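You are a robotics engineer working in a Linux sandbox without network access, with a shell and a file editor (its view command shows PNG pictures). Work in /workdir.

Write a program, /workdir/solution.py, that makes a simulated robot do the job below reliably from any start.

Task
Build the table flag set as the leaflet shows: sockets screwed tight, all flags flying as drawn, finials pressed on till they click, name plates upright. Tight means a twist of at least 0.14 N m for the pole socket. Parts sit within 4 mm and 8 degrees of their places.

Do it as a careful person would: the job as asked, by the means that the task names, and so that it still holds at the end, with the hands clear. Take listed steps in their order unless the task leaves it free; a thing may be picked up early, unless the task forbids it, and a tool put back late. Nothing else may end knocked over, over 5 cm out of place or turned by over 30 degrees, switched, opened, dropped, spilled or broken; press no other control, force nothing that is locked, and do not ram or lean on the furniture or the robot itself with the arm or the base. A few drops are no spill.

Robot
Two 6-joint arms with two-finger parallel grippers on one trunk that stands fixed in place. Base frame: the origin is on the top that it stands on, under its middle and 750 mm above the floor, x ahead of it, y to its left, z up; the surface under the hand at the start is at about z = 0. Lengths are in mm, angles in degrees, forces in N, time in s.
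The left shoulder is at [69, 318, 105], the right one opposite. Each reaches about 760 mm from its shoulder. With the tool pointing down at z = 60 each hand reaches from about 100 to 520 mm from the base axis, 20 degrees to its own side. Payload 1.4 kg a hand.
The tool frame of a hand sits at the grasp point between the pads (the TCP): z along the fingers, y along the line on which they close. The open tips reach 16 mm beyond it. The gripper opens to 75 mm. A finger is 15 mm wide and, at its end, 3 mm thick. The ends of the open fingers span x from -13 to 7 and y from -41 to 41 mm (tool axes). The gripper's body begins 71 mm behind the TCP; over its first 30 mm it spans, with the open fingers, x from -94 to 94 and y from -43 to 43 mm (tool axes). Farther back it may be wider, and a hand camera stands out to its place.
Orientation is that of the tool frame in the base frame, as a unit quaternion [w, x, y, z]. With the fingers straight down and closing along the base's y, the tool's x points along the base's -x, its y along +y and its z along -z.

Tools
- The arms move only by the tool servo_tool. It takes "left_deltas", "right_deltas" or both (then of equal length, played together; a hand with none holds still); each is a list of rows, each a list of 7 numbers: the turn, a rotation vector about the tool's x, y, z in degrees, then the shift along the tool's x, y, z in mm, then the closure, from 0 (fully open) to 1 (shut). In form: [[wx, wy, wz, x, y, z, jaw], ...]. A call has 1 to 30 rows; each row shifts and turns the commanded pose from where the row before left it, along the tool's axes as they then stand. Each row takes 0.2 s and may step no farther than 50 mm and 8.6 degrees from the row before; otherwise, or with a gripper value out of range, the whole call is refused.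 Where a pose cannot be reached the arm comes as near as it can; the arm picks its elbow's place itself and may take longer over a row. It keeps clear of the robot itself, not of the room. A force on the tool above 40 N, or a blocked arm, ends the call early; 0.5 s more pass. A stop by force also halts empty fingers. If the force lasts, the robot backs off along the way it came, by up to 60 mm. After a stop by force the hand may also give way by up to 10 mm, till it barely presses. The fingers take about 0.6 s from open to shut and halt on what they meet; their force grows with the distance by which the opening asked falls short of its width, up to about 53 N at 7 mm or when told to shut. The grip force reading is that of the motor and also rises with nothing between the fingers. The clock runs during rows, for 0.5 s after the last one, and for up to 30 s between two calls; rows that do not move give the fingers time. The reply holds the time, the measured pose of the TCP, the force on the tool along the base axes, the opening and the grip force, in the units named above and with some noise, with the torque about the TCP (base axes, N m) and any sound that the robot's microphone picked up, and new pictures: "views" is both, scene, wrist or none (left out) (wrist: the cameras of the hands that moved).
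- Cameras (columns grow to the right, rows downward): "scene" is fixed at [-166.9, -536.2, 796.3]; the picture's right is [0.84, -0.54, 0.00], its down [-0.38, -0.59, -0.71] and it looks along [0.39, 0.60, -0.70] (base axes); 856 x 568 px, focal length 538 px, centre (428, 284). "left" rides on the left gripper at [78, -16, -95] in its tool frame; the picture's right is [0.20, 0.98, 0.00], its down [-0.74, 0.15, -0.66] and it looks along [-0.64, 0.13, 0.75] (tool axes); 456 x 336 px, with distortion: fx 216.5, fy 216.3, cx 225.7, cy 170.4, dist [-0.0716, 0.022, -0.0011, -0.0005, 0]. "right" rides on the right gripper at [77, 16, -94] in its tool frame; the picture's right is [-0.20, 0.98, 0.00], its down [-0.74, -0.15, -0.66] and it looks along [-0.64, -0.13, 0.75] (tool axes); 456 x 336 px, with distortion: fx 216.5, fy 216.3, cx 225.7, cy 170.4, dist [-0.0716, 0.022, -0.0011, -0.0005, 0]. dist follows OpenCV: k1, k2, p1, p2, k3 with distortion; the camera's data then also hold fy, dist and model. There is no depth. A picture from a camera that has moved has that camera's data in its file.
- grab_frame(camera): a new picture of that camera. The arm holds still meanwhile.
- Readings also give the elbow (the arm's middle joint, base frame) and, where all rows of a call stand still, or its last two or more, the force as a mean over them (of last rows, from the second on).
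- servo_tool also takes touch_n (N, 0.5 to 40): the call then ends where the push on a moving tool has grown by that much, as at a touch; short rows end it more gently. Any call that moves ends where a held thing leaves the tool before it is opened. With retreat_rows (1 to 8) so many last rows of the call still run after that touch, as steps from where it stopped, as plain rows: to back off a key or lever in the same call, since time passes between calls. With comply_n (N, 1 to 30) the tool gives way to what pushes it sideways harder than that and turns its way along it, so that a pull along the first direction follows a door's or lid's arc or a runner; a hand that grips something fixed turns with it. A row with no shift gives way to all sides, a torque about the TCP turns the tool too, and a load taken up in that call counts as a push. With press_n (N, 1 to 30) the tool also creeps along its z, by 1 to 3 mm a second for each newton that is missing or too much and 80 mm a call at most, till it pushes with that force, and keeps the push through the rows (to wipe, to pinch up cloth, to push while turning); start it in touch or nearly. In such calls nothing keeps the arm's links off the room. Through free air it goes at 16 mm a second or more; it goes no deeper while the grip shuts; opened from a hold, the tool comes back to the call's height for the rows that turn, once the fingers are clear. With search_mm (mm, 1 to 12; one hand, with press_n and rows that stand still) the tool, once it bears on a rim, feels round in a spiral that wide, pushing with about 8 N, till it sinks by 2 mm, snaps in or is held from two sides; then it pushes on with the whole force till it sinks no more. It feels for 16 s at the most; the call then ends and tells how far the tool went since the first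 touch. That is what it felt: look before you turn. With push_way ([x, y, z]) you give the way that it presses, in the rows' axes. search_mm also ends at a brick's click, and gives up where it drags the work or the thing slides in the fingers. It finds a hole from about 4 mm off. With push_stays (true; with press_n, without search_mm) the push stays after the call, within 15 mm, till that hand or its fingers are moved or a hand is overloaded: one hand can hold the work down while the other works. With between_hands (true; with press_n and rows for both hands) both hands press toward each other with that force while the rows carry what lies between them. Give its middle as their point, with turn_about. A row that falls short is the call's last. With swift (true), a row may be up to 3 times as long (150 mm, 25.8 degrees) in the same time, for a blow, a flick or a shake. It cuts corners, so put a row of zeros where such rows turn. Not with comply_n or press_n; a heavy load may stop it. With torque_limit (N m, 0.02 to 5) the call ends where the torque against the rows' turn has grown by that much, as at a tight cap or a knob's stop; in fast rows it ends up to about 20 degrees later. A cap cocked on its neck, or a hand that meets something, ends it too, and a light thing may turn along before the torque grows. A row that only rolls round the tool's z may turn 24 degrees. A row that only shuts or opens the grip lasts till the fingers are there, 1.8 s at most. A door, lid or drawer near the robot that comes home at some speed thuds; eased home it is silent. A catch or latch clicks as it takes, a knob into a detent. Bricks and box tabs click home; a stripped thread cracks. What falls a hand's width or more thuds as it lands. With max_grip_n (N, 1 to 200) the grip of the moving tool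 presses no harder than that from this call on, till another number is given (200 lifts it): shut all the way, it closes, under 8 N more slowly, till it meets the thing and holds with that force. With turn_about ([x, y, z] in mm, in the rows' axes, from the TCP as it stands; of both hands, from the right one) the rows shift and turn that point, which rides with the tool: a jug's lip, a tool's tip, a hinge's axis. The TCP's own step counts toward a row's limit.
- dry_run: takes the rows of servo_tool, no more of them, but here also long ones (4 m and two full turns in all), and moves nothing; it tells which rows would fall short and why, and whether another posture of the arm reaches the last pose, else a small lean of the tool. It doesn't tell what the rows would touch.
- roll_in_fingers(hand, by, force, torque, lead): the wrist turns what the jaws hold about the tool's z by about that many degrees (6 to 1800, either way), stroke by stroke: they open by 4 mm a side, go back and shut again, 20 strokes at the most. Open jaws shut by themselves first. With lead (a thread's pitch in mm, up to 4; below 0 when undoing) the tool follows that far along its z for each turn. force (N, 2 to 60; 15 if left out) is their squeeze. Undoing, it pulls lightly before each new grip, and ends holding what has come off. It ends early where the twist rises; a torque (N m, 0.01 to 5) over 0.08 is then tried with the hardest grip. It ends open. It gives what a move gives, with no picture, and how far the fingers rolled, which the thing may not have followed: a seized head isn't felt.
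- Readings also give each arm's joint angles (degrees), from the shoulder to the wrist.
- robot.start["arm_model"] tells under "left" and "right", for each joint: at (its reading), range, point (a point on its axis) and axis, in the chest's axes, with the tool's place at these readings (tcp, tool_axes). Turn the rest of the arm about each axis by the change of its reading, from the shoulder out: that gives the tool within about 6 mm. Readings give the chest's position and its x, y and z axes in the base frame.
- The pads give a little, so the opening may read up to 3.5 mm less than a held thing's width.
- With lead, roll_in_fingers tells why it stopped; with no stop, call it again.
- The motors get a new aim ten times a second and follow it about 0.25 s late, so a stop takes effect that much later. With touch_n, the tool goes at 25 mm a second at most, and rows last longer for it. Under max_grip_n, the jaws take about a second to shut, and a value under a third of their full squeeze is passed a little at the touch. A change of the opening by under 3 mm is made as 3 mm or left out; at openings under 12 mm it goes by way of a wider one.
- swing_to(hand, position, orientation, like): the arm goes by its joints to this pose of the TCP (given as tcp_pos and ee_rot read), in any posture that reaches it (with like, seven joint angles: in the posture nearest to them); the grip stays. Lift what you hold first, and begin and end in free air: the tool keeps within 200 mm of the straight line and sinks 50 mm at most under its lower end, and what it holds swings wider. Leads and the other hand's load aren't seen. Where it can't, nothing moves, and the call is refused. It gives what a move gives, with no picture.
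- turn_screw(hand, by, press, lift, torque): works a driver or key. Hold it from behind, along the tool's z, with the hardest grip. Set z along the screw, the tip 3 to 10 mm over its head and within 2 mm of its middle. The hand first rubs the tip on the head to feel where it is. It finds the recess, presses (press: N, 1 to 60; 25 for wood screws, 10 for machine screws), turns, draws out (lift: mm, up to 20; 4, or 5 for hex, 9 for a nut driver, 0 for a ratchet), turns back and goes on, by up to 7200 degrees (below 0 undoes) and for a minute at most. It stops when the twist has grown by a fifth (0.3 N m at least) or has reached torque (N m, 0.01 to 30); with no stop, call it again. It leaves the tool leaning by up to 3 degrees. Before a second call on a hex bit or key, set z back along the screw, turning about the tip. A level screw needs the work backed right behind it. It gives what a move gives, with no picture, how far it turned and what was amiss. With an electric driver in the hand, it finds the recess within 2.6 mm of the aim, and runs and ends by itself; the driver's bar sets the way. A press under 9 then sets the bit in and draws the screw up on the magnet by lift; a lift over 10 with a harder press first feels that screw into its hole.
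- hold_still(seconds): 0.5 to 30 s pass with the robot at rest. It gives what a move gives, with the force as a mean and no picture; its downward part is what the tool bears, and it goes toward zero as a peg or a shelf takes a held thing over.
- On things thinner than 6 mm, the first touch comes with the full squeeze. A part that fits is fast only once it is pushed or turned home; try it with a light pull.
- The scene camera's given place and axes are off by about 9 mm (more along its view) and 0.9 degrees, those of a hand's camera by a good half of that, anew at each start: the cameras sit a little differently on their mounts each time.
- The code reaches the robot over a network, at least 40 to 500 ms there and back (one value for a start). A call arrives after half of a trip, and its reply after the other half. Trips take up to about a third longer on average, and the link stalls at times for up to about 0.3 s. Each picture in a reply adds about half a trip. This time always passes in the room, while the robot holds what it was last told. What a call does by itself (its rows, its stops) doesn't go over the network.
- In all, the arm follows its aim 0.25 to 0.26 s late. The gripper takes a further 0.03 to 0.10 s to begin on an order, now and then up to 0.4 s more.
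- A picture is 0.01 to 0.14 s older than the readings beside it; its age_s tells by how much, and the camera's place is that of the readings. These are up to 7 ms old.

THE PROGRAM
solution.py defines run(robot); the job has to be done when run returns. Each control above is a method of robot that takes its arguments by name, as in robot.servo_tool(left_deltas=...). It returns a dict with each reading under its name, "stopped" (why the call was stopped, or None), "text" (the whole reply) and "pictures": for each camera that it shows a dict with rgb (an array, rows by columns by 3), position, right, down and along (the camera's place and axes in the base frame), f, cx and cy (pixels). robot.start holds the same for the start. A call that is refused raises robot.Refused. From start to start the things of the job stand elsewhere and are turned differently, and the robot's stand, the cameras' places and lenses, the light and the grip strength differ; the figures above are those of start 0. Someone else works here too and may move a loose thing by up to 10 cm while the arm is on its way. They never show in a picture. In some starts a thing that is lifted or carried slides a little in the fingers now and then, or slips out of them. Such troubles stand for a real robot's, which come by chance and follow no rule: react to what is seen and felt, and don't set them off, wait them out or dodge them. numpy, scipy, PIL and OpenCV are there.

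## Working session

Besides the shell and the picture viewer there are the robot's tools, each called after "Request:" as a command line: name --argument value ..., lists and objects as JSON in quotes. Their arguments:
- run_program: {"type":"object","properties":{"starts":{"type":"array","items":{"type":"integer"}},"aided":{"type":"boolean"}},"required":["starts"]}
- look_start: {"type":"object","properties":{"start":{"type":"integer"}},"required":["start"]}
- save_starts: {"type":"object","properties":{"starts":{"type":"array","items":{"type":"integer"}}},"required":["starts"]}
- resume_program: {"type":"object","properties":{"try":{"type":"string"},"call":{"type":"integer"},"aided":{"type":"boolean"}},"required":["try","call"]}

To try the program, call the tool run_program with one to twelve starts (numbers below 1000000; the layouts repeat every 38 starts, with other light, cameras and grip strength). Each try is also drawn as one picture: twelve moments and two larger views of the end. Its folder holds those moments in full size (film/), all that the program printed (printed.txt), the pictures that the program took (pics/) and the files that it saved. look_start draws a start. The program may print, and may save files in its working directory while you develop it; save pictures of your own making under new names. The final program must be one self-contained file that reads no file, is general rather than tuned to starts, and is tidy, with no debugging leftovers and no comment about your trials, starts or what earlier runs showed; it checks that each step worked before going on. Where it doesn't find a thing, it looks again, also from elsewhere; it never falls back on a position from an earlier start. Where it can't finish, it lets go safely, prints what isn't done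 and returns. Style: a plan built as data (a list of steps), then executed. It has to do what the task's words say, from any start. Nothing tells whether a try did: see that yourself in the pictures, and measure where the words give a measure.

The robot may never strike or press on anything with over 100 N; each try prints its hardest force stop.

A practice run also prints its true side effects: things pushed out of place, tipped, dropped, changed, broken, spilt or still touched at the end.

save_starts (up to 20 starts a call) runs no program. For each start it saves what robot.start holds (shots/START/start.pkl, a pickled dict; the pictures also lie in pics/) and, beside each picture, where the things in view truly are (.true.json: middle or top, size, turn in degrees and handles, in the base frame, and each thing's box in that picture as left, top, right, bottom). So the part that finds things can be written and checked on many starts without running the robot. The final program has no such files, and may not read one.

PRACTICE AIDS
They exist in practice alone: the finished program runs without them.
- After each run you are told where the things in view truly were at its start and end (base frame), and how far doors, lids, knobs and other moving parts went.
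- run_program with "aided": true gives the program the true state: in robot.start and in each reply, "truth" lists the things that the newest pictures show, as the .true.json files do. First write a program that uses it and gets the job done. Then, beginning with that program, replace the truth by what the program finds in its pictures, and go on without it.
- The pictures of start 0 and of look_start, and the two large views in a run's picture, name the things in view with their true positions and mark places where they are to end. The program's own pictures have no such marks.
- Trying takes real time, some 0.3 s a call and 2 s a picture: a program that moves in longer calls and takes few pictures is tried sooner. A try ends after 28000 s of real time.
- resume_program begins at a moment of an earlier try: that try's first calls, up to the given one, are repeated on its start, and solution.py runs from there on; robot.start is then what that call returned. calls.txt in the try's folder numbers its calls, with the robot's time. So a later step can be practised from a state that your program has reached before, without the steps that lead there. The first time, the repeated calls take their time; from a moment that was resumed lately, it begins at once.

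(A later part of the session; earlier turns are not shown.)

```bash
cd /workdir && ls runs/049_start127 | head; cat runs/049_start127/printed.txt | cut -c1-200; tail -n 330 runs/049_start127/calls.txt | cut -c1-220 | head -120
```

```text
calls.txt
film
film.png
pics
printed.txt
solution.py
arms calibrated on 442 points, 0.36 pixels off
screw the China socket tight: the base has moved
the German flag is not where it was
fly the Germany flag: the German flag is not in its seat
the office flag has slid in the fingers (0.44)
the Chinese flag has slid in the fingers (0.59)
no camera gets to see the place
the finial is not where it was
stand the Germany plate in its slot: the right arm can't bear down in that posture
stand the Germany plate in its slot: the right arm can't bear down in that posture
stand the Germany plate in its slot: the right arm can't bear down in that posture
stand the Germany plate in its slot: the right arm can't bear down in that posture
stand the Germany plate in its slot: the right arm can't bear down in that posture
the right arm was stopped: stopped in row 11 (right hand): the held thing left the tool; the commanded pose is now the measured one
stand the Germany plate in its slot: the Germany plate is not between the fingers
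not done: stand the Germany plate in its slot; check that all flags still fly as drawn
1144 2828.0 s dry_run
1145 2830.3 s servo_tool
1146 2831.3 s servo_tool
1147 2832.6 s dry_run
1148 2839.4 s servo_tool
1149 2841.1 s servo_tool
1150 2842.1 s servo_tool
1151 2844.0 s swing_to
1152 2844.5 s dry_run
1153 2851.3 s servo_tool
1154 2853.3 s servo_tool
1155 2854.3 s servo_tool
1156 2855.4 s dry_run
1157 2859.7 s servo_tool
1158 2860.0 s dry_run
1159 2862.9 s servo_tool
1160 2863.8 s servo_tool
1161 2865.1 s dry_run
1162 2869.5 s servo_tool
1163 2870.5 s servo_tool
1164 2871.9 s dry_run
1165 2878.5 s servo_tool
1166 2879.5 s servo_tool
1167 2880.9 s dry_run
1168 2885.4 s servo_tool
1169 2886.4 s servo_tool
1170 2887.6 s swing_to
1171 2888.1 s dry_run
1172 2892.7 s servo_tool
1173 2893.7 s servo_tool
1174 2894.7 s dry_run
1175 2899.0 s servo_tool
1176 2900.0 s servo_tool
1177 2901.9 s servo_tool
1178 2904.5 s servo_tool
1179 2906.1 s servo_tool
1180 2907.9 s servo_tool
1181 2909.7 s servo_tool
1182 2910.8 s servo_tool
1183 2911.6 s dry_run
1184 2918.3 s servo_tool
1185 2919.3 s servo_tool
1186 2922.1 s servo_tool
1187 2923.1 s servo_tool
1188 2923.6 s dry_run
1189 2929.0 s servo_tool
1190 2930.0 s servo_tool
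1191 2930.8 s dry_run
1192 2937.5 s servo_tool
1193 2938.9 s servo_tool
1194 2939.9 s servo_tool
1195 2940.4 s dry_run
1196 2944.4 s servo_tool
1197 2947.1 s servo_tool
1198 2949.7 s servo_tool
1199 2952.3 s servo_tool
1200 2954.9 s servo_tool
1201 2956.7 s servo_tool
1202 2957.9 s servo_tool
1203 2958.2 s dry_run
1204 2961.3 s servo_tool
1205 2961.6 s dry_run
1206 2964.6 s servo_tool
1207 2968.4 s servo_tool
1208 2970.2 s servo_tool
1209 2971.6 s servo_tool
1210 2973.8 s servo_tool
1211 2974.9 s swing_to
1212 2975.8 s dry_run
1213 2981.1 s servo_tool
1214 2982.1 s servo_tool
1215 2983.0 s dry_run
1216 2989.2 s servo_tool
1217 2990.2 s servo_tool
1218 2991.8 s dry_run
1219 2997.6 s servo_tool
1220 2998.6 s servo_tool
1221 3000.5 s servo_tool
1222 3003.1 s servo_tool
1223 3004.9 s servo_tool
1224 3006.7 s servo_tool
1225 3008.5 s servo_tool
1226 3009.5 s servo_tool
1227 3010.3 s dry_run
1228 3015.7 s servo_tool
1229 3016.7 s swing_to
1230 3019.3 s servo_tool
1231 3020.2 s servo_tool
1232 3021.7 s dry_run
1233 3027.2 s servo_tool
1234 3028.1 s servo_tool
1235 3028.6 s dry_run
1236 3033.9 s servo_tool
1237 3038.5 s servo_tool
1238 3041.2 s servo_tool
1239 3043.2 s servo_tool
1240 3044.9 s servo_tool
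1241 3046.9 s servo_tool
1242 3049.5 s servo_tool
1243 3050.4 s servo_tool
1244 3051.9 s dry_run
1245 3056.4 s servo_tool
1246 3057.3 s servo_tool
1247 3057.8 s dry_run
1248 3062.2 s servo_tool
1249 3066.7 s servo_tool
1250 3069.3 s servo_tool
1251 3071.9 s servo_tool
1252 3073.8 s servo_tool
1253 3075.1 s servo_tool
1254 3075.3 s dry_run
1255 3078.3 s servo_tool
1256 3078.6 s dry_run
1257 3081.3 s servo_tool
1258 3081.6 s dry_run
1259 3084.3 s servo_tool
1260 3088.3 s servo_tool
1261 3090.1 s servo_tool
1262 3091.3 s servo_tool
1263 3093.5 s servo_tool
```

```bash
cd /workdir && ls runs/049_start127/pics | tail -50 | tr '\n' ' '; echo; f=$(ls runs/049_start127/pics/*right.json | tail -20 | head -1); cat $f; echo; grep -n "^##\|^==\|move:\|TROUBLE" runs/051_start127/out.txt | tail -24 | cut -c1-200; cat runs/051_start127/out.txt | sed -n '/stand the Germany plate in its slot 0/,$p' | cut -c1-200 | head -70
```

```text
844_left.json 844_left.png 852_right.json 852_right.png 855_right.json 855_right.png 860_right.json 860_right.png 868_right.json 868_right.png 873_right.json 873_right.png 876_left.json 876_left.png 892_right.json 892_right.png 899_left.json 899_left.png 905_right.json 905_right.png 908_right.json 908_right.png 914_left.json 914_left.png 922_left.json 922_left.png 927_left.json 927_left.png 931_right.json 931_right.png 947_right.json 947_right.png 953_left.json 953_left.png 966_left.json 966_left.png 969_left.json 969_left.png 972_left.json 972_left.png 977_right.json 977_right.png 980_right.json 980_right.png 992_left.json 992_left.png 996_left.json 996_left.png 999_left.json 999_left.png 
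{"position": [326.7, -361.3, 113.7], "right": [-0.9644, 0.1853, 0.1886], "down": [0.2031, 0.0621, 0.9772], "along": [0.1694, 0.9807, -0.0975], "f": 216.5, "cx": 225.7, "cy": 170.4, "fy": 216.3, "dist": [-0.0716, 0.022, -0.0011, -0.0005, 0], "model": "radial", "age_s": 0.024}
387:    move: left cost 1.1 w 15.2 grasp at [-11.99   0.    13.47] tilt 63 goal [326.52 120.79 185.95] lean 0
399:== ck 855 clock 2596 cpu 194 next 0 press on the office finial
400:## press on the office finial 0
402:    move: left cost 4.8 w 15.2 grasp at [-12.32   0.    11.81] tilt 75 goal [291.29  21.88 185.75] lean 0
409:    move: left cost 1.7 w 15.2 grasp at [-13.18  -0.02   9.86] tilt 76 goal [291.29  21.88 185.75] lean 0
426:== ck 895 clock 2704 cpu 202 next 0 press on the Germany finial
427:## press on the Germany finial 0
429:    move: left cost 8.1 w 15.2 grasp at [-11.83   0.    13.66] tilt 75 goal [256.05 -77.03 185.55] lean 0
434:    move: left cost 11.7 w 15.2 grasp at [-11.66   0.24  13.46] tilt 76 goal [ 350.   -112.26    9.7 ] lean 96
439:    move: right cost 7.3 w 15.2 grasp at [-9.66  0.    8.9 ] tilt 82 goal [256.05 -77.03 185.55] lean 0
445:    move: right cost 10.2 w 15.2 grasp at [-9.39  0.03  7.09] tilt 95 goal [ 343.14 -111.88    7.7 ] lean 86
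450:    move: left cost 5.6 w 15.2 grasp at [-12.32   0.    11.81] tilt 75 goal [256.05 -77.03 185.55] lean 0
455:    move: left cost 1.7 w 15.2 grasp at [-11.85   0.12  13.11] tilt 69 goal [256.05 -77.03 185.55] lean 0
465:== ck 978 clock 2912 cpu 212 next 0 stand the China plate in its slot
466:## stand the China plate in its slot 0
470:    move: right cost 3.0 w 3.8 grasp at [ 4.91 -0.   33.73] tilt 20 goal [269.25 102.78  23.03] lean 4
477:    move: right cost 3.0 w 3.8 grasp at [ 8.15 -0.14 31.98] tilt 19 goal [269.25 102.78  23.03] lean 4
497:== ck 1023 clock 3032 cpu 216 next 0 stand the Germany plate in its slot
498:## stand the Germany plate in its slot 0
500:    move: right cost 3.4 w 3.8 grasp at [-3.66  0.   34.48] tilt 10 goal [200.9  -91.93  23.27] lean 4
507:    move: right cost 5.4 w 3.8 grasp at [-5.44 -0.21 31.95] tilt 11 goal [200.9  -91.93  23.27] lean 4
528:== ck 1068 clock 3150 cpu 220 next 0 check that all flags still fly as drawn
529:## check that all flags still fly as drawn 0
534:## end
## stand the Germany plate in its slot 0
    Germany plate scores 0.94 0.94 (known 0.94 0.94), 2.0 mm from where it was, lean 0
    move: right cost 3.4 w 3.8 grasp at [-3.66  0.   34.48] tilt 10 goal [200.9  -91.93  23.27] lean 4
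    confirmed 0.93 0.97 [-0.15  0.11 -0.48 -0.09  0.34 -0.06]
    flag board seen 0.88 0.84 [-1.63 -1.1  -0.3 ] [-0.04 -0.06 -0.26]
      line up 0.5 0.5923245885635696 [ 0.01  0.   -0.15 -0.02  0.11 -0.  ] 34
    pick miss [-1.17  0.39 -0.73  0.04  0.29  0.11]
    in hand: width 3.1 support 0.84 n 35 [-0.05  0.16 -0.25 -0.35  1.96 -0.01] [0.62 0.25 0.91 0.29 1.3  0.34]
    flag board seen 0.88 0.84 [-0.89 -0.3  -0.38] [-0.08 -0.07  0.01]
    move: right cost 5.4 w 3.8 grasp at [-5.44 -0.21 31.95] tilt 11 goal [200.9  -91.93  23.27] lean 4
    in hand: width 3.1 support 0.91 n 36 [-0.89  0.18 -0.79  0.78 -0.72  0.73] [0.71 0.25 0.9  0.29 1.35 0.38]
    base seen 0.47 0.85 [ 1.61  0.78 -0.42] [ 0.05 -0.2  -0.15]
      line up 0.7 1.7695686862002673 [ 0.05 -0.03 -0.13 -0.07  0.24  0.13] 97
    in hand: width 3.1 support 0.98 n 36 [-0.73 -0.08 -0.24 -0.22  0.5  -0.4 ] [0.52 0.24 0.9  0.28 0.98 0.28]
    base seen 0.46 0.85 [-1.04 -0.18  0.06] [0.01 0.12 0.21]
      line up 0.5 0.5821484347982825 [ 0.07 -0.03  0.21 -0.59  0.05  0.01] 116
    peck [0. 0.] above [0.07 0.58 3.12] reached [ 1.54 -0.04 -6.83] [ 0.1 -0.2  1.9]
    slid 1.6 [-43.36  -0.05   0.56]
    pushed to (0.8, 1, 7.0) [-0.34 -0.72  0.12] [-5.97  2.22 -0.49] 3.4
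    pushed to (1.5, 1, 7.0) [-1.76 -0.79  0.08] [-5.9   2.24 -0.55] 3.4
    pushed to (2.5, 0.6, 4) [-1.81 -0.09  0.02] [-3.58  1.23 -0.49] 3.4
    pushed to (3, 0.6, 1) [-2.33  0.41 -0.2 ] [-0.95  0.43 -0.2 ] 3.4
    pushed to (4, 0.4, -1, 2) [-2.74  0.04  1.08] [ 0.96 -0.13 -1.1 ] 3.4
    pushed to (4, 0.3, -1, -2) [-2.96 -0.02  1.19] [ 1.14 -0.3   1.  ] 3.4
    pushed to (7, 0, 0) [-2.83  0.61  1.01] [ 0.83 -0.41  0.12] 3.4
    base seen 0.55 0.86 [ 0.75 -0.48 -0.67] [ 0.02 -0.09 -0.07]
    base seen 0.07 0.53 [ 5.56 -3.72 -0.65] [-0.09  0.29  0.17]
    lettering 0.5 2.5500000000000007 1.5490848650611173 aside -0.0 way [-0.3   0.89  0.35] True
    base seen 0.06 0.42 [-6.97  3.29  0.63] [ 0.08  0.21 -0.13]
    lettering 0.5 1.8000000000000007 1.332229961697145 aside -0.0 way [0.56 0.82 0.05] True
== ck 1068 clock 3150 cpu 220 next 0 check that all flags still fly as drawn
## check that all flags still fly as drawn 0
    flag seen 0.42 0.69 [ 3.06 -1.4  -1.39 -0.25  2.71 -0.3 ]
    flag seen 0.52 0.59 [ 2.75 -0.58 -1.09 -1.    2.68  0.39]
    flag seen 0.64 0.65 [ 2.6   0.06 -1.03 -0.93  3.33  0.51]
    flag seen 0.56 0.65 [ 2.96  1.06 -0.44  0.09  1.9   1.28]
## end
the flag set is built
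end clock 3219.8 cpu 224 calls 1088
```

```bash
cd /workdir && cat > t159.py <<'EOF'
from off import *
import json,glob,os
run='049_start127'
fs=sorted(glob.glob(f'runs/{run}/pics/*_right.json'),key=lambda f:int(os.path.basename(f).split('_')[0]))
def cam(f):
    d=json.load(open(f)); return pose(np.column_stack([d['right'],d['down'],d['along']]),d['position'])
mount=pose(np.column_stack([[-0.20,0.98,0],[-0.74,-0.15,-0.66],[-0.64,-0.13,0.75]]),(77,16,-94))
print(len(fs),os.path.basename(fs[-1]))
for f in fs[-40:]:
    T=twist(untwist(cam(f)@inverse(twist(untwist(mount))))); q=solve_joints(shift(60,-300),T)
    print(os.path.basename(f),T[:3,3],T[:3,Z].round(2),q)
EOF
python t159.py; tail -n 210 runs/049_start127/calls.txt | awk '{printf "%s:%s ", $1, substr($4,1,3)}'
```

```text
122 1548_right.json
1191_right.json [134.6  -1.7 116.7] [-0.1 -0.  -1. ] [66.   8.  98.6 75.7 -3.3 94.7]
1210_right.json [ 321.7 -622.2  115.2] [-0.1 -0.3 -1. ] [-39.8  32.7  67.9  74.4  16.1 -52.6]
1213_right.json [ 371.5 -457.5  105.8] [ 0.  -0.2 -1. ] [-28.9  14.4  91.7  67.1   9.3  66. ]
1216_right.json [ 390.7 -298.8   61.1] [-0.3 -0.1 -1. ] [ -3.3  25.4  88.3  80.9   7.6 103.4]
1219_right.json [ 368.4 -161.   104.2] [ 0.2 -0.  -1. ] [ 19.7   0.8 109.7  58.5   4.7 112.5]
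1223_right.json [213.7  47.2  83. ] [ 0.4 -0.3 -0.9] [72.6 32.4 72.9 82.6 29.3 86. ]
1228_right.json [378.   42.6 116.1] [-0.4  0.7 -0.6] [ 27.9  50.   57.2  73.4 -54.9  45. ]
1264_right.json [315.3 -49.4 235.5] [-0.1  0.6 -0.8] [ 33.6   8.6  73.2  81.  -37.6 -75.3]
1268_right.json [254.9  -9.4 296.3] [-0.   0.6 -0.8] [ 36.3   2.   75.5  80.  -28.9  87.2]
1308_right.json [ 265.4 -146.7  221.8] [-0.   1.  -0.2] [  0.9 -12.9 112.7  79.1 -75.3 -79.6]
1321_right.json [ 234.9 -164.8  228.9] [ 0.2  0.8 -0.5] [  5.8 -27.3 112.2  71.2 -53.9 -42.8]
1344_right.json [ 315.4 -397.    81.1] [ 0.3  0.4 -0.9] [-38.    9.1 109.7  61.3 -28.2   3.7]
1347_right.json [ 356.9 -339.7   88. ] [-0.2  0.  -1. ] [-14.7  21.9  88.9  82.9   1.5  70.1]
1350_right.json [ 329.5 -381.2   76.7] [ 0.3  0.1 -0.9] [-19.8  -3.2 118.3  48.2  -9.4 -16.4]
1356_right.json [ 342.3 -380.2   70.7] [ 0.3  0.1 -0.9] [-18.9   0.5 116.1  47.6  -9.4 -15.9]
1360_right.json [266.2  86.3  74.4] [ 0.1  0.4 -0.9] [60.9 24.9 86.2 45.2 -4.4 -6.9]
1362_right.json [269.4  88.8  67.8] [ 0.1  0.4 -0.9] [60.9 26.3 85.7 44.8 -4.1 -7.3]
1385_right.json [260.7  73.1  91.7] [ 0.1  0.3 -0.9] [61.2 27.1 78.  57.3 -3.  -6.6]
1397_right.json [ 333.4 -356.7   88.8] [ 0.1  0.  -1. ] [-13.8   5.5 106.4  61.5  -4.2  -2.6]
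1400_right.json [ 343.9 -406.3   78.7] [ 0.3  0.8 -0.5] [-49.9  36.  101.3  81.8 -51.   45.4]
1403_right.json [ 301.5 -344.2   76.8] [ 0.3  0.1 -0.9] [-13.7 -11.3 125.3  49.   -7.8 -11. ]
1411_right.json [ 314.7 -344.7   72.4] [ 0.3  0.1 -0.9] [-12.7  -8.  123.6  47.5  -6.8 -10. ]
1415_right.json [ 183.6 -126.9   74.4] [ 0.1  0.4 -0.9] [ 51.5 -25.5 136.3  46.   -8.1 -16.4]
1418_right.json [ 182.2 -127.9   59.1] [ 0.2  0.4 -0.9] [ 53.1 -25.9 140.2  41.8  -5.4 -13.4]
1431_right.json [ 178.3 -134.3   71.7] [ 0.1  0.4 -0.9] [ 51.8 -27.5 137.9  46.6  -7.2 -15.1]
1434_right.json [ 180.6 -126.7   74.9] [ 0.1  0.4 -0.9] [ 52.9 -26.2 136.7  45.9  -6.4 -13.7]
1437_right.json [ 182.8 -126.6   60.2] [ 0.2  0.4 -0.9] [ 52.7 -26.6 140.6  41.1  -6.1 -13.3]
1452_right.json [ 178.4 -135.    70.8] [ 0.1  0.4 -0.9] [ 51.5 -27.7 138.3  46.3  -7.5 -15.4]
1455_right.json [ 182.3 -126.6   74. ] [ 0.1  0.4 -0.9] [ 52.8 -25.3 136.2  46.1  -6.2 -14. ]
1458_right.json [ 184.2 -126.3   61.4] [ 0.2  0.4 -0.9] [ 52.8 -26.2 140.   41.5  -5.5 -12.9]
1473_right.json [ 178.2 -135.9   70.1] [ 0.1  0.4 -0.9] [ 52.3 -27.4 138.2  46.6  -5.9 -13.8]
1476_right.json [ 184.9 -128.8   74.9] [ 0.1  0.4 -0.9] [ 50.3 -26.  136.6  45.8  -8.3 -14.2]
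1480_right.json [ 184.9 -126.5   61.2] [ 0.2  0.4 -0.9] [ 50.8 -26.6 140.5  40.9  -7.9 -13.3]
1495_right.json [ 176.8 -137.4   69.3] [ 0.1  0.4 -0.9] [ 50.7 -25.6 137.   48.1  -8.  -14.1]
1498_right.json [ 180.1 -127.4   74.6] [ 0.1  0.4 -0.9] [ 52.7 -24.5 135.4  47.3  -6.5 -13. ]
1501_right.json [ 183.1 -127.    60.9] [ 0.1  0.4 -0.9] [ 52.5 -24.1 138.4  43.2  -6.1 -13.3]
1516_right.json [ 183.4 -131.2   72.5] [ 0.2  0.4 -0.9] [ 51.3 -27.1 137.8  45.3  -6.9 -14.3]
1519_right.json [ 213.1 -143.8  229. ] [ 0.2  0.3 -0.9] [ 35.4 -17.8  96.3  80.   -8.6  18.7]
1544_right.json [ 208.9 -169.8  218.2] [ 0.4  0.9 -0.3] [-15.4 -43.7 140.   53.6 -70.6  33.5]
1548_right.json [120.2  89.4  63.7] [ 0.3 -0.1 -1. ] [82.1 29.8 79.6 72.1 16.9 88. ]
1264:dry 1265:ser 1266:swi 1267:dry 1268:ser 1269:ser 1270:dry 1271:ser 1272:ser 1273:dry 1274:ser 1275:ser 1276:ser 1277:ser 1278:ser 1279:ser 1280:ser 1281:ser 1282:dry 1283:ser 1284:ser 1285:ser 1286:ser 1287:ser 1288:ser 1289:ser 1290:ser 1291:ser 1292:dry 1293:ser 1294:dry 1295:ser 1296:dry 1297:ser 1298:dry 1299:ser 1300:dry 1301:ser 1302:dry 1303:ser 1304:dry 1305:ser 1306:ser 1307:ser 1308:ser 1309:ser 1310:ser 1311:dry 1312:ser 1313:dry 1314:ser 1315:ser 1316:dry 1317:ser 1318:swi 1319:dry 1320:ser 1321:ser 1322:dry 1323:ser 1324:ser 1325:dry 1326:ser 1327:ser 1328:ser 1329:ser 1330:ser 1331:ser 1332:ser 1333:ser 1334:ser 1335:ser 1336:dry 1337:ser 1338:ser 1339:ser 1340:swi 1341:ser 1342:ser 1343:swi 1344:dry 1345:ser 1346:ser 1347:dry 1348:ser 1349:ser 1350:ser 1351:ser 1352:dry 1353:ser 1354:ser 1355:ser 1356:dry 1357:ser 1358:ser 1359:swi 1360:ser 1361:ser 1362:dry 1363:ser 1364:ser 1365:dry 1366:ser 1367:ser 1368:ser 1369:ser 1370:ser 1371:ser 1372:ser 1373:dry 1374:ser 1375:ser 1376:ser 1377:dry 1378:ser 1379:ser 1380:swi 1381:ser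 1382:ser 1383:dry 1384:ser 1385:ser 1386:dry 1387:ser 1388:ser 1389:ser 1390:ser 1391:ser 1392:ser 1393:ser 1394:dry 1395:ser 1396:ser 1397:ser 1398:dry 1399:ser 1400:ser 1401:swi 1402:ser 1403:ser 1404:dry 1405:ser 1406:ser 1407:dry 1408:ser 1409:ser 1410:ser 1411:ser 1412:ser 1413:dry 1414:ser 1415:dry 1416:ser 1417:ser 1418:ser 1419:dry 1420:ser 1421:ser 1422:swi 1423:ser 1424:ser 1425:dry 1426:ser 1427:ser 1428:swi 1429:dry 1430:ser 1431:ser 1432:ser 1433:ser 1434:ser 1435:ser 1436:ser 1437:dry 1438:ser 1439:ser 1440:dry 1441:ser 1442:ser 1443:dry 1444:ser 1445:dry 1446:ser 1447:ser 1448:dry 1449:ser 1450:ser 1451:ser 1452:ser 1453:ser 1454:ser 1455:dry 1456:ser 1457:ser 1458:ser 1459:dry 1460:ser 1461:ser 1462:dry 1463:ser 1464:swi 1465:dry 1466:ser 1467:ser 1468:dry 1469:ser 1470:ser 1471:ser 1472:dry 1473:ser 
```

```bash
cd /workdir && cat > t160.py <<'EOF'
from off import *
from scipy.optimize import least_squares
src=open('t158.py').read().split('def res(p)')[0]; exec(src)
p=pickle.load(open('v/guardp.pkl','rb'))
a=g(p,ref)+ref[3]; far=a>8
Q=ref[4][far]; S_=ref[3][far]; QA=acc[4]
FR,FA=links(shift(60,0),Q),links(shift(60,0),QA)
def model(v,F,i,j):
    b=carry(F[:,j],[v[:3]])[:,0]
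    if i<0: return length(b-np.column_stack([np.full(len(b),v[3]),b[:,1].clip(-abs(v[4]),abs(v[4])),np.full(len(b),v[5])]))-v[6]
    return length(b-carry(F[:,i],[v[3:6]])[:,0])-v[6]
rng=np.random.default_rng(0)
for i in (-1,0,1):
  for j in (2,3,4,5,6):
    best=None
    for t in range(4):
        v0=np.r_[rng.normal(size=3)*30+{2:(-60,0,245),6:(-40,0,-100)}.get(j,(0,0,0)),{-1:(60,70,40),0:(0,0,0),1:(0,0,60)}[i],0]
        v0[6]=np.median(model(v0,FR,i,j))
        r=least_squares(lambda v:np.r_[model(v,FR,i,j)+S_,np.minimum(model(v,FA[::3],i,j)+3,0),0.02*(v-v0)],v0,loss='cauchy',f_scale=3,max_nfev=60)
        if best is None or r.cost<best.cost: best=r
    e=model(best.x,FR,i,j)+S_
    print(i,j,round(best.cost),best.x,'within 4:',(abs(e)<4).mean().round(2),'acc viol',(model(best.x,FA,i,j)<-7).mean().round(3))
EOF
time python t160.py
```

```text
8090
-1 2 1939 [  4.1 -18.    5.   61.3  -0.  141.8 220.6] within 4: 0.45 acc viol 0.0
-1 3 525 [  174.  -5035.5   165.3    59.9     0.3    98.8  5038.7] within 4: 1.0 acc viol 0.0
-1 4 3598 [   26.6     4.6   197.2   258.8   185.6 -1936.6  1925.3] within 4: 0.25 acc viol 0.021
-1 5 2542 [   44.      1.7   172.1   118.1  -168.2 -1253.1  1267.1] within 4: 0.39 acc viol 0.011
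-1 6 2537 [   -0.      1.7     5.8   118.1   168.  -1252.1  1266.1] within 4: 0.39 acc viol 0.011
0 2 460 [  1.1  32.    2.1  20.1 -22.2   0.7 269.8] within 4: 1.0 acc viol 0.0
0 3 486 [  84.3  -30.5  160.4   85.9 1874.2  -23.4 1908.4] within 4: 1.0 acc viol 0.0
0 4 499 [ 111.6    1.2   -0.1   82.3 4155.8   36.1 4158.5] within 4: 1.0 acc viol 0.0
0 5 489 [   -0.3    -1.      0.1   164.7 -4003.4    37.5  4006.3] within 4: 1.0 acc viol 0.0
0 6 2563 [  70.8   -5.4 -103.7   42.6   10.8   16.5   55.9] within 4: 0.44 acc viol 0.009
1 2 466 [-38.5  52.7 191.2   2.5 -27.3 261.5 210.8] within 4: 1.0 acc viol 0.0
1 3 453 [  2.2   9.5  -1.5   4.3   1.6 260.9 247.8] within 4: 1.0 acc viol 0.0
1 4 1131 [ -1.1  -3.5 -74.9   5.5   2.2 259.9 250. ] within 4: 0.72 acc viol 0.0
1 5 1079 [  1.7  -0.4 -74.8  -1.4   7.9 262.3 254.8] within 4: 0.75 acc viol 0.0
1 6 500 [  -44.2    -0.8  -166.2   171.8 -3734.4    15.7  3737.3] within 4: 1.0 acc viol 0.0
real	0m11.069s
user	0m21.297s
sys	0m0.192s
```

```bash
cd /workdir && cat > t161.py <<'EOF'
from off import *
from scipy.optimize import least_squares
src=open('t158.py').read().split('def res(p)')[0]; exec(src)
p=pickle.load(open('v/guardp.pkl','rb'))
a=g(p,ref)+ref[3]; far=a>8
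Q=ref[4][far]; S_=ref[3][far]; QA=acc[4]; first=np.arange(len(keep))[keep]%2==0
FR,FA=links(shift(60,0),Q),links(shift(60,0),QA)
def model(v,F,i,j):
    b=carry(F[:,j],[v[:3]])[:,0]
    if i<0: return length(b-np.column_stack([np.full(len(b),v[3]),b[:,1].clip(-abs(v[4]),abs(v[4])),np.full(len(b),v[5])]))-v[6]
    return length(b-carry(F[:,i],[v[3:6]])[:,0])-v[6]
rng=np.random.default_rng(0)
for i in (-1,0,1):
  for j in (3,4,6):
    best=None
    for t in range(8):
        v0=np.r_[rng.normal(size=3)*40+{3:(-30,0,50),6:(0,0,-100)}.get(j,(0,0,0)),{-1:(60,70,40),0:(0,0,0),1:(0,0,60)}[i],0]
        v0[6]=np.median(model(v0,FR,i,j))
        r=least_squares(lambda v:np.r_[model(v,FR,i,j)+S_,np.minimum(model(v,FA[::3],i,j)-3,0),0.1*(v-v0)],v0,loss='cauchy',f_scale=4,max_nfev=60)
        if best is None or r.cost<best.cost: best=r
    e=model(best.x,FR,i,j)+S_
    print(i,j,round(best.cost),best.x,'within 4:',(abs(e)<4).mean().round(2),'acc viol',(model(best.x,FA,i,j)<-5).mean().round(3))
cam=carry(FR[:,6],[(88,-18,-107)])[:,0]; print('camera',np.c_[cam,carry(inverse(FR[:,0]),cam[:,None])[:,0],Q][::14])
EOF
time python t161.py
```

```text
8090
-1 3 3643 [  183.7 -3438.9   153.1    59.8     0.5   108.9  3436.3] within 4: 0.0 acc viol 0.0
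-1 4 6299 [ 76.6  25.9 115.5 141.1 158.5  68.1  13. ] within 4: 0.26 acc viol 0.012
-1 6 5006 [ 94.  -16.8 -93.7  67.6   0.  110.3  67.8] within 4: 0.41 acc viol 0.013
0 3 3518 [   95.  -1136.5   149.8    83.8     1.4   -12.4  1136.2] within 4: 0.0 acc viol 0.0
0 4 3552 [  127.3    -2.4     0.2    77.6 -2383.2    32.8  2379.6] within 4: 0.0 acc viol 0.0
0 6 4501 [  72.    -3.9 -104.4   41.    12.3   12.6   55.5] within 4: 0.39 acc viol 0.011
1 3 3460 [  3.7  -4.   -2.7   9.4  -0.2 257.5 234.1] within 4: 0.0 acc viol 0.0
1 4 3595 [ 100.2    1.4   -0.2  101.9 2008.3   45.1 2005.1] within 4: 0.0 acc viol 0.0
1 6 3548 [ -43.4    2.6 -166.6  181.4 1670.5   11.7 1666.7] within 4: 0.0 acc viol 0.0
camera [[ 86.7 -53.  141.1  26.6 -53.1  36.1   0.1 -11.  147.1  60.9   3.7 -14. ]
 [122.5 -40.4 156.2  71.  -22.3  51.2 -15.5   7.  135.2  65.9   4.5   0.2]
 [246.9 -48.9  78.8 163.8 102.4 -26.2 -46.7   0.  134.4  75.1  20.9 104.6]
 [ 96.9 -62.6 122.7  66.6  29.   17.7 -83.  -12.5 140.7  49.4  -6.7  17.4]
 [136.1  -7.6 152.3  62.4  44.3  47.3 -41.    8.5 139.9  63.8 -12.7  21.7]
 [111.   43.9 116.   43.2  51.6  11.   -9.3 -25.3 145.8  56.3  14.8  38.9]
 [122.9  18.7 120.7  13.1  64.3  15.7 -61.9 -29.3 153.9  49.8 -20.6  28.1]
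 [138.6  18.5 162.7  78.7  18.1  57.7   0.3  13.7 133.7  70.8   3.9  17.3]
 [ 35.4 -66.4 132.4  63.4 -31.4  27.4 -84.   -7.8 138.7  57.1  -7.7  -9.5]
 [ 92.7  65.4 111.2  39.6  61.4   6.2   6.3 -27.3 147.9  56.8  14.2  43.8]
 [137.3  -4.1 143.8  76.8  10.   38.8 -10.5   5.5 134.1  62.3   8.   15.7]
 [101.4  55.5 122.   35.1  59.8  17.   -6.3 -22.8 147.8  54.6   0.7  34.8]
 [134.2 -35.7 144.3  77.9  26.8  39.3 -44.6   9.7 135.4  61.5 -20.8  10.4]
 [104.7  53.5 129.5  23.9  65.4  24.5 -19.8 -26.4 147.1  64.5  12.2  44.5]
 [138.6  18.5 162.7  78.7  18.1  57.7   0.3  13.7 133.7  70.8   3.9  17.3]
 [ 35.4 -66.4 132.4  63.4 -31.4  27.4 -84.   -7.8 138.7  57.1  -7.7  -9.5]
 [151.3  -7.3 142.   91.5  -1.1  37.   -3.9  25.4 132.2  69.7  24.1  18.7]
 [ 81.   66.  128.3  34.2  60.3  23.3  11.9 -22.6 145.3  62.7  13.5  42.7]
 [126.9 -25.   88.9  65.5  28.5 -16.1 -44.   -3.5 140.8  61.6  42.6  52.3]
 [102.7 -62.2 161.5  72.9 -19.4  56.5 -40.7   7.3 134.2  67.7   3.1   0.8]]
real	0m9.692s
user	0m18.713s
sys	0m0.145s
```

```bash
cd /workdir && cat > t162.py <<'EOF'
from off import *
from scipy.optimize import least_squares
src=open('t158.py').read().split('def res(p)')[0]; exec(src)
p=pickle.load(open('v/guardp.pkl','rb'))
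a=g(p,ref)+ref[3]; far=a>8
def own(q,side=1,w=30):
    fr=links(shift(60,0),q); body=np.concatenate([moved_balls(fr[..., k, :, :], balls) for k, balls in enumerate(LINK_BALLS)], -2)
    hand=moved_balls(fr[:,6],gripper_balls(side,w))
    rough = np.concatenate([hand[:, 2 * len(FINGER_BALLS)::2], hand[:, 2 * len(FINGER_BALLS) + len(HAND_BALLS)][:, None], moved_balls(fr[:,6], FINGER_HULL)], 1)
    apart=length(rough[...,:,None,:3]-body[...,None,:12,:3])-rough[...,:,None,3]-body[...,None,:12,3]
    return apart.min((1,2))-4, apart.min(2).argmin(1), apart.min(1).argmin(1)
o,i,j=own(ref[4][far]); print('unexplained: own gap+short',np.percentile(o+ref[3][far],[2,10,25,50,75,90,98]),np.bincount(i),np.bincount(j))
print('accepted',np.percentile(own(acc[4])[0],[0.2,1,2,5,10]))
cell=load('051_start127',1023); arm=cell.arms[1]
q=np.array([53,-26,140.5,41.5,-5,-13.]); qt=arm.build.true_joints(q,0)
for f,way in ((0,-UP),(2,(1,0,0)),(2,(-1,0,0)),(2,(0,1,0)),(2,(0,-1,0)),(4,-UP),(7,-UP)):
    a=q+arm.push_offset(qt,f,np.array(way)); fr=links(shift(60,0),a[None])
    print(f,way,a,own(a[None],-1),gaps(p,[fr[:,6],fr[:,0],np.array([3.])]).min(2))
EOF
python t162.py; grep -n "dry_run" -A0 runs/049_start127/calls.txt | tail -22 | tr '\n' ' '
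```

```text
8090
unexplained: own gap+short [-15.8 -14.4 -11.8  -8.9  -5.    1.   39.2] [  2   0   3   0   3   0   1   0   1   3   1   0   5  24 227   3   7] [ 11   4 171  89   5]
accepted [-31.1 -19.5 -16.5 -12.7  -8.7]
0 [-0. -0. -1.] [ 53.  -26.  140.5  41.5  -5.  -13. ] (array([-8.8]), array([14]), array([2])) [[ 92.5  96.7 133.8]]
2 (1, 0, 0) [ 52.7 -26.  140.3  39.9  -3.4 -13.5] (array([-2.9]), array([14]), array([2])) [[100.  102.  139.2]]
2 (-1, 0, 0) [ 53.3 -26.  140.7  43.1  -6.6 -12.5] (array([-14.4]), array([14]), array([2])) [[ 84.6  91.5 128.6]]
2 (0, 1, 0) [ 53.2 -26.1 140.2  39.2  -6.2 -12.8] (array([-1.]), array([14]), array([2])) [[101.5 104.6 142. ]]
2 (0, -1, 0) [ 52.8 -25.9 140.8  43.8  -3.8 -13.2] (array([-16.1]), array([14]), array([2])) [[ 83.2  88.8 125.7]]
4 [-0. -0. -1.] [ 53.  -25.4 141.4  43.1  -5.1 -12.9] (array([-17.3]), array([14]), array([2])) [[ 80.7  88.  124.1]]
7 [-0. -0. -1.] [ 53.  -25.  142.1  44.4  -5.2 -12.8] (array([-23.6]), array([14]), array([2])) [[ 71.8  81.5 116.9]]
-- 1437:1437 3443.5 s dry_run -- 1440:1440 3447.9 s dry_run -- 1443:1443 3454.6 s dry_run -- 1445:1445 3458.5 s dry_run -- 1448:1448 3466.8 s dry_run -- 1455:1455 3481.9 s dry_run -- 1459:1459 3488.5 s dry_run -- 1462:1462 3497.0 s dry_run -- 1465:1465 3501.8 s dry_run -- 1468:1468 3509.1 s dry_run -- 1472:1472 3519.0 s dry_run 
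```

```bash
cd /workdir && cat > x11.py <<'EOF'

import pickle,time,os
def run(robot):
    cell=Cell(robot)
    for arm in cell.arms: cell.rise(arm)
    for arm in cell.arms: cell.go(arm,mirrored(PARKED,arm.side)); arm.renew_aim()
    st=int(os.getcwd().split('start')[-1]); opening={0:75,1:25,7:10}[st]
    arm=cell.arms[1]; arm.set_opening(opening); arm.set_opening(opening); arm.renew_aim()
    rng=np.random.default_rng(st); out=[]; t0=time.time()
    while time.time()-t0<170:
        z=rng.choice([rng.uniform(12,40),rng.uniform(40,220)])
        if st==7: ang=rng.uniform(-90,100); centre=np.array([60,-300,z]); ds=np.linspace(190,190-23*5,24)
        else: ang=rng.uniform(-100,-10); centre=np.array([60,300,z]); ds=np.linspace(240,240-23*7,24)
        way=np.array([np.cos(np.radians(ang)),np.sin(np.radians(ang)),0])
        R=turn(Z,rng.uniform(0,360))@turn(Y,180-rng.uniform(0,55 if z<40 else 90))@turn(Z,rng.uniform(0,360))
        tools=np.array([shift(*(centre+way*d))@R for d in ds])
        qs=solve_joints(arm.stated_root,tools,TOOL)
        ok=np.nan_to_num(np.minimum(qs-JOINT_LOW,JOINT_HIGH-qs).min(1),nan=-9)>1
        n=np.cumprod(ok).sum()
        if n<14: continue
        up=solve_joints(arm.stated_root,shift(*(way*30+(0,0,30)))@tools[0],TOOL)
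        if not np.isfinite(up).all(): continue
        qs=np.concatenate([np.linspace(arm.aim,np.clip(up,JOINT_LOW+1,JOINT_HIGH-1),6),qs[:n]])
        try: r=robot.dry_run(**arm.rows(arm.steps(qs)))
        except robot.Refused as e: continue
        out.append((arm.side,qs,r['text'],cell.arms[0].read))
    pickle.dump(out,open('dry.pkl','wb')); print(len(out),arm.width)
EOF
python build.py x11.py
```

```text
(no output)
```

Request:
run_program --starts '[0,1,7]'

```text
start 0: the program ran to its end; ended at 161 s after 491 calls; force stops 0; side effects: none; picture: runs/054_start0/film.png
truly, at the start (base frame, mm): flag set base middle [219.0, 100.0, 17.0], turned -174.0 degrees; flag pole middle [238.0, 465.0, 87.0], turned -90.0 degrees; chinese table flag middle [247.0, -346.0, 4.0], turned -171.0 degrees; flag pole middle [298.0, 465.0, 87.0], turned -90.0 degrees; office flag middle [239.0, -163.0, 12.0], turned -144.0 degrees; flag pole middle [358.0, 465.0, 87.0], turned -90.0 degrees; german table flag middle [376.0, -219.0, 12.0], turned 120.0 degrees; china name plate middle [298.0, -285.0, 25.0], turned 0.0 degrees; germany name plate middle [298.0, -250.0, 25.0], turned 0.0 degrees; pole socket middle [187.0, 399.0, 17.0], turned -153.0 degrees; finial middle [383.0, 323.0, 16.0], turned 55.0 degrees; pole socket middle [174.0, 508.0, 12.0], turned -162.0 degrees; finial middle [202.0, 450.0, 16.0], turned -22.0 degrees; pole socket middle [191.0, 294.0, 16.0], turned 174.0 degrees; finial middle [256.0, 432.0, 16.0], turned -6.0 degrees; yellow lead middle [453.0, -285.0, 7.0]
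truly, at the end (base frame, mm): flag set base middle [219.0, 100.0, 17.0], turned -174.0 degrees; flag pole middle [238.0, 465.0, 87.0], turned -90.0 degrees; chinese table flag middle [247.0, -346.0, 4.0], turned -171.0 degrees; flag pole middle [298.0, 465.0, 87.0], turned -90.0 degrees; office flag middle [239.0, -163.0, 12.0], turned -144.0 degrees; flag pole middle [358.0, 465.0, 87.0], turned -90.0 degrees; german table flag middle [376.0, -219.0, 12.0], turned 120.0 degrees; china name plate middle [298.0, -285.0, 25.0], turned 0.0 degrees; germany name plate middle [298.0, -250.0, 25.0], turned 0.0 degrees; pole socket middle [187.0, 399.0, 17.0], turned -153.0 degrees; finial middle [383.0, 323.0, 16.0], turned 55.0 degrees; pole socket middle [174.0, 508.0, 12.0], turned -162.0 degrees; finial middle [202.0, 450.0, 16.0], turned -22.0 degrees; pole socket middle [191.0, 294.0, 16.0], turned 174.0 degrees; finial middle [256.0, 432.0, 16.0], turned -6.0 degrees; pole board middle [298.0, 395.0, 18.0], turned -90.0 degrees
476 74.9

start 1: the program ran to its end; ended at 130 s after 667 calls; force stops 0; side effects: none; picture: runs/054_start1/film.png
truly, at the start (base frame, mm): flag set base middle [275.0, 12.0, 17.0], turned -11.0 degrees; flag pole middle [288.0, 365.0, 87.0], turned -90.0 degrees; chinese table flag middle [410.0, -263.0, 12.0], turned -45.0 degrees; flag pole middle [348.0, 365.0, 87.0], turned -90.0 degrees; office flag middle [252.0, -185.0, 9.0], turned -121.0 degrees; flag pole middle [408.0, 365.0, 87.0], turned -90.0 degrees; german table flag middle [348.0, -252.0, 37.0], turned -90.0 degrees; china name plate middle [348.0, -385.0, 25.0], turned 0.0 degrees; germany name plate middle [348.0, -350.0, 25.0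], turned 0.0 degrees; pole socket middle [362.0, 282.0, 20.0], turned 97.0 degrees; finial middle [307.0, 431.0, 8.0], turned -62.0 degrees; pole socket middle [457.0, 192.0, 16.0], turned -7.0 degrees; finial middle [385.0, 207.0, 16.0], turned -125.0 degrees; pole socket middle [447.0, 260.0, 22.0], turned 57.0 degrees; finial middle [232.0, 227.0, 8.0], turned 34.0 degrees; pole board middle [348.0, 295.0, 18.0], turned -90.0 degrees
truly, at the end (base frame, mm): flag set base middle [275.0, 12.0, 17.0], turned -11.0 degrees; flag pole middle [288.0, 365.0, 87.0], turned -90.0 degrees; chinese table flag middle [410.0, -263.0, 12.0], turned -45.0 degrees; flag pole middle [348.0, 365.0, 87.0], turned -90.0 degrees; office flag middle [252.0, -185.0, 9.0], turned -121.0 degrees; flag pole middle [408.0, 365.0, 87.0], turned -90.0 degrees; german table flag middle [348.0, -252.0, 37.0], turned -90.0 degrees; china name plate middle [348.0, -385.0, 25.0], turned 0.0 degrees; germany name plate middle [348.0, -350.0, 25.0], turned 0.0 degrees; pole socket middle [362.0, 282.0, 20.0], turned 97.0 degrees; finial middle [307.0, 431.0, 8.0], turned -62.0 degrees; pole socket middle [457.0, 192.0, 16.0], turned -7.0 degrees; finial middle [385.0, 207.0, 16.0], turned -125.0 degrees; pole socket middle [447.0, 260.0, 22.0], turned 57.0 degrees; flag board middle [348.0, -295.0, 21.0], turned -90.0 degrees; pole board middle [348.0, 295.0, 18.0], turned -90.0 degrees
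652 25.1

start 7: the program ran to its end; ended at 95 s after 847 calls; force stops 0; side effects: none; picture: runs/054_start7/film.png
truly, at the start (base frame, mm): flag set base middle [281.0, -149.0, 17.0], turned 178.0 degrees; flag pole middle [288.0, 165.0, 87.0], turned -90.0 degrees; chinese table flag middle [446.0, -571.0, 8.0], turned 90.0 degrees; flag pole middle [348.0, 165.0, 87.0], turned -90.0 degrees; office flag middle [92.0, -460.0, 4.0], turned 45.0 degrees; flag pole middle [408.0, 165.0, 87.0], turned -90.0 degrees; german table flag middle [320.0, -466.0, 37.0], turned 66.0 degrees; china name plate middle [315.0, -578.0, 25.0], turned -15.0 degrees; germany name plate middle [323.0, -544.0, 25.0], turned -15.0 degrees; pole socket middle [243.0, -8.0, 17.0], turned -166.0 degrees; finial middle [441.0, 198.0, 17.0], turned -19.0 degrees; pole socket middle [348.0, 25.0, 27.0], turned -90.0 degrees; finial middle [228.0, 166.0, 8.0], turned -61.0 degrees; pole socket middle [441.0, -43.0, 12.0], turned -84.0 degrees; finial middle [202.0, 60.0, 8.0], turned -1.0 degrees; yellow t-shirt middle [484.0, 354.0, 50.0], its own corners (two of the hem, then the upper outer ends) [[526.0, 449.0, 6.0], [508.0, 420.0, 6.0], [445.0, 451.0, 34.0], [458.0, 449.0, 8.0]], the middle of its top edge [462.0, 296.0, 84.0], 12% lying open
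truly, at the end (base frame, mm): flag set base middle [281.0, -149.0, 17.0], turned 178.0 degrees; flag pole middle [288.0, 165.0, 87.0], turned -90.0 degrees; chinese table flag middle [446.0, -571.0, 8.0], turned 90.0 degrees; flag pole middle [348.0, 165.0, 87.0], turned -90.0 degrees; office flag middle [92.0, -460.0, 4.0], turned 45.0 degrees; flag pole middle [408.0, 165.0, 87.0], turned -90.0 degrees; german table flag middle [320.0, -466.0, 37.0], turned 66.0 degrees; china name plate middle [315.0, -578.0, 25.0], turned -15.0 degrees; germany name plate middle [323.0, -544.0, 25.0], turned -15.0 degrees; pole socket middle [243.0, -8.0, 17.0], turned -166.0 degrees; finial middle [441.0, 198.0, 17.0], turned -19.0 degrees; finial middle [202.0, 60.0, 8.0], turned -1.0 degrees; yellow t-shirt middle [484.0, 354.0, 50.0], its own corners (two of the hem, then the upper outer ends) [[526.0, 449.0, 6.0], [508.0, 420.0, 6.0], [445.0, 451.0, 34.0], [458.0, 449.0, 8.0]], the middle of its top edge [462.0, 296.0, 84.0], 12% lying open; flag board middle [337.0, -491.0, 21.0], turned -105.0 degrees; shirt basket middle [478.0, 350.0, 30.0], turned -90.0 degrees; yellow plug middle [503.0, -375.0, 12.0], turned 89.0 degrees
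832 10.5
```

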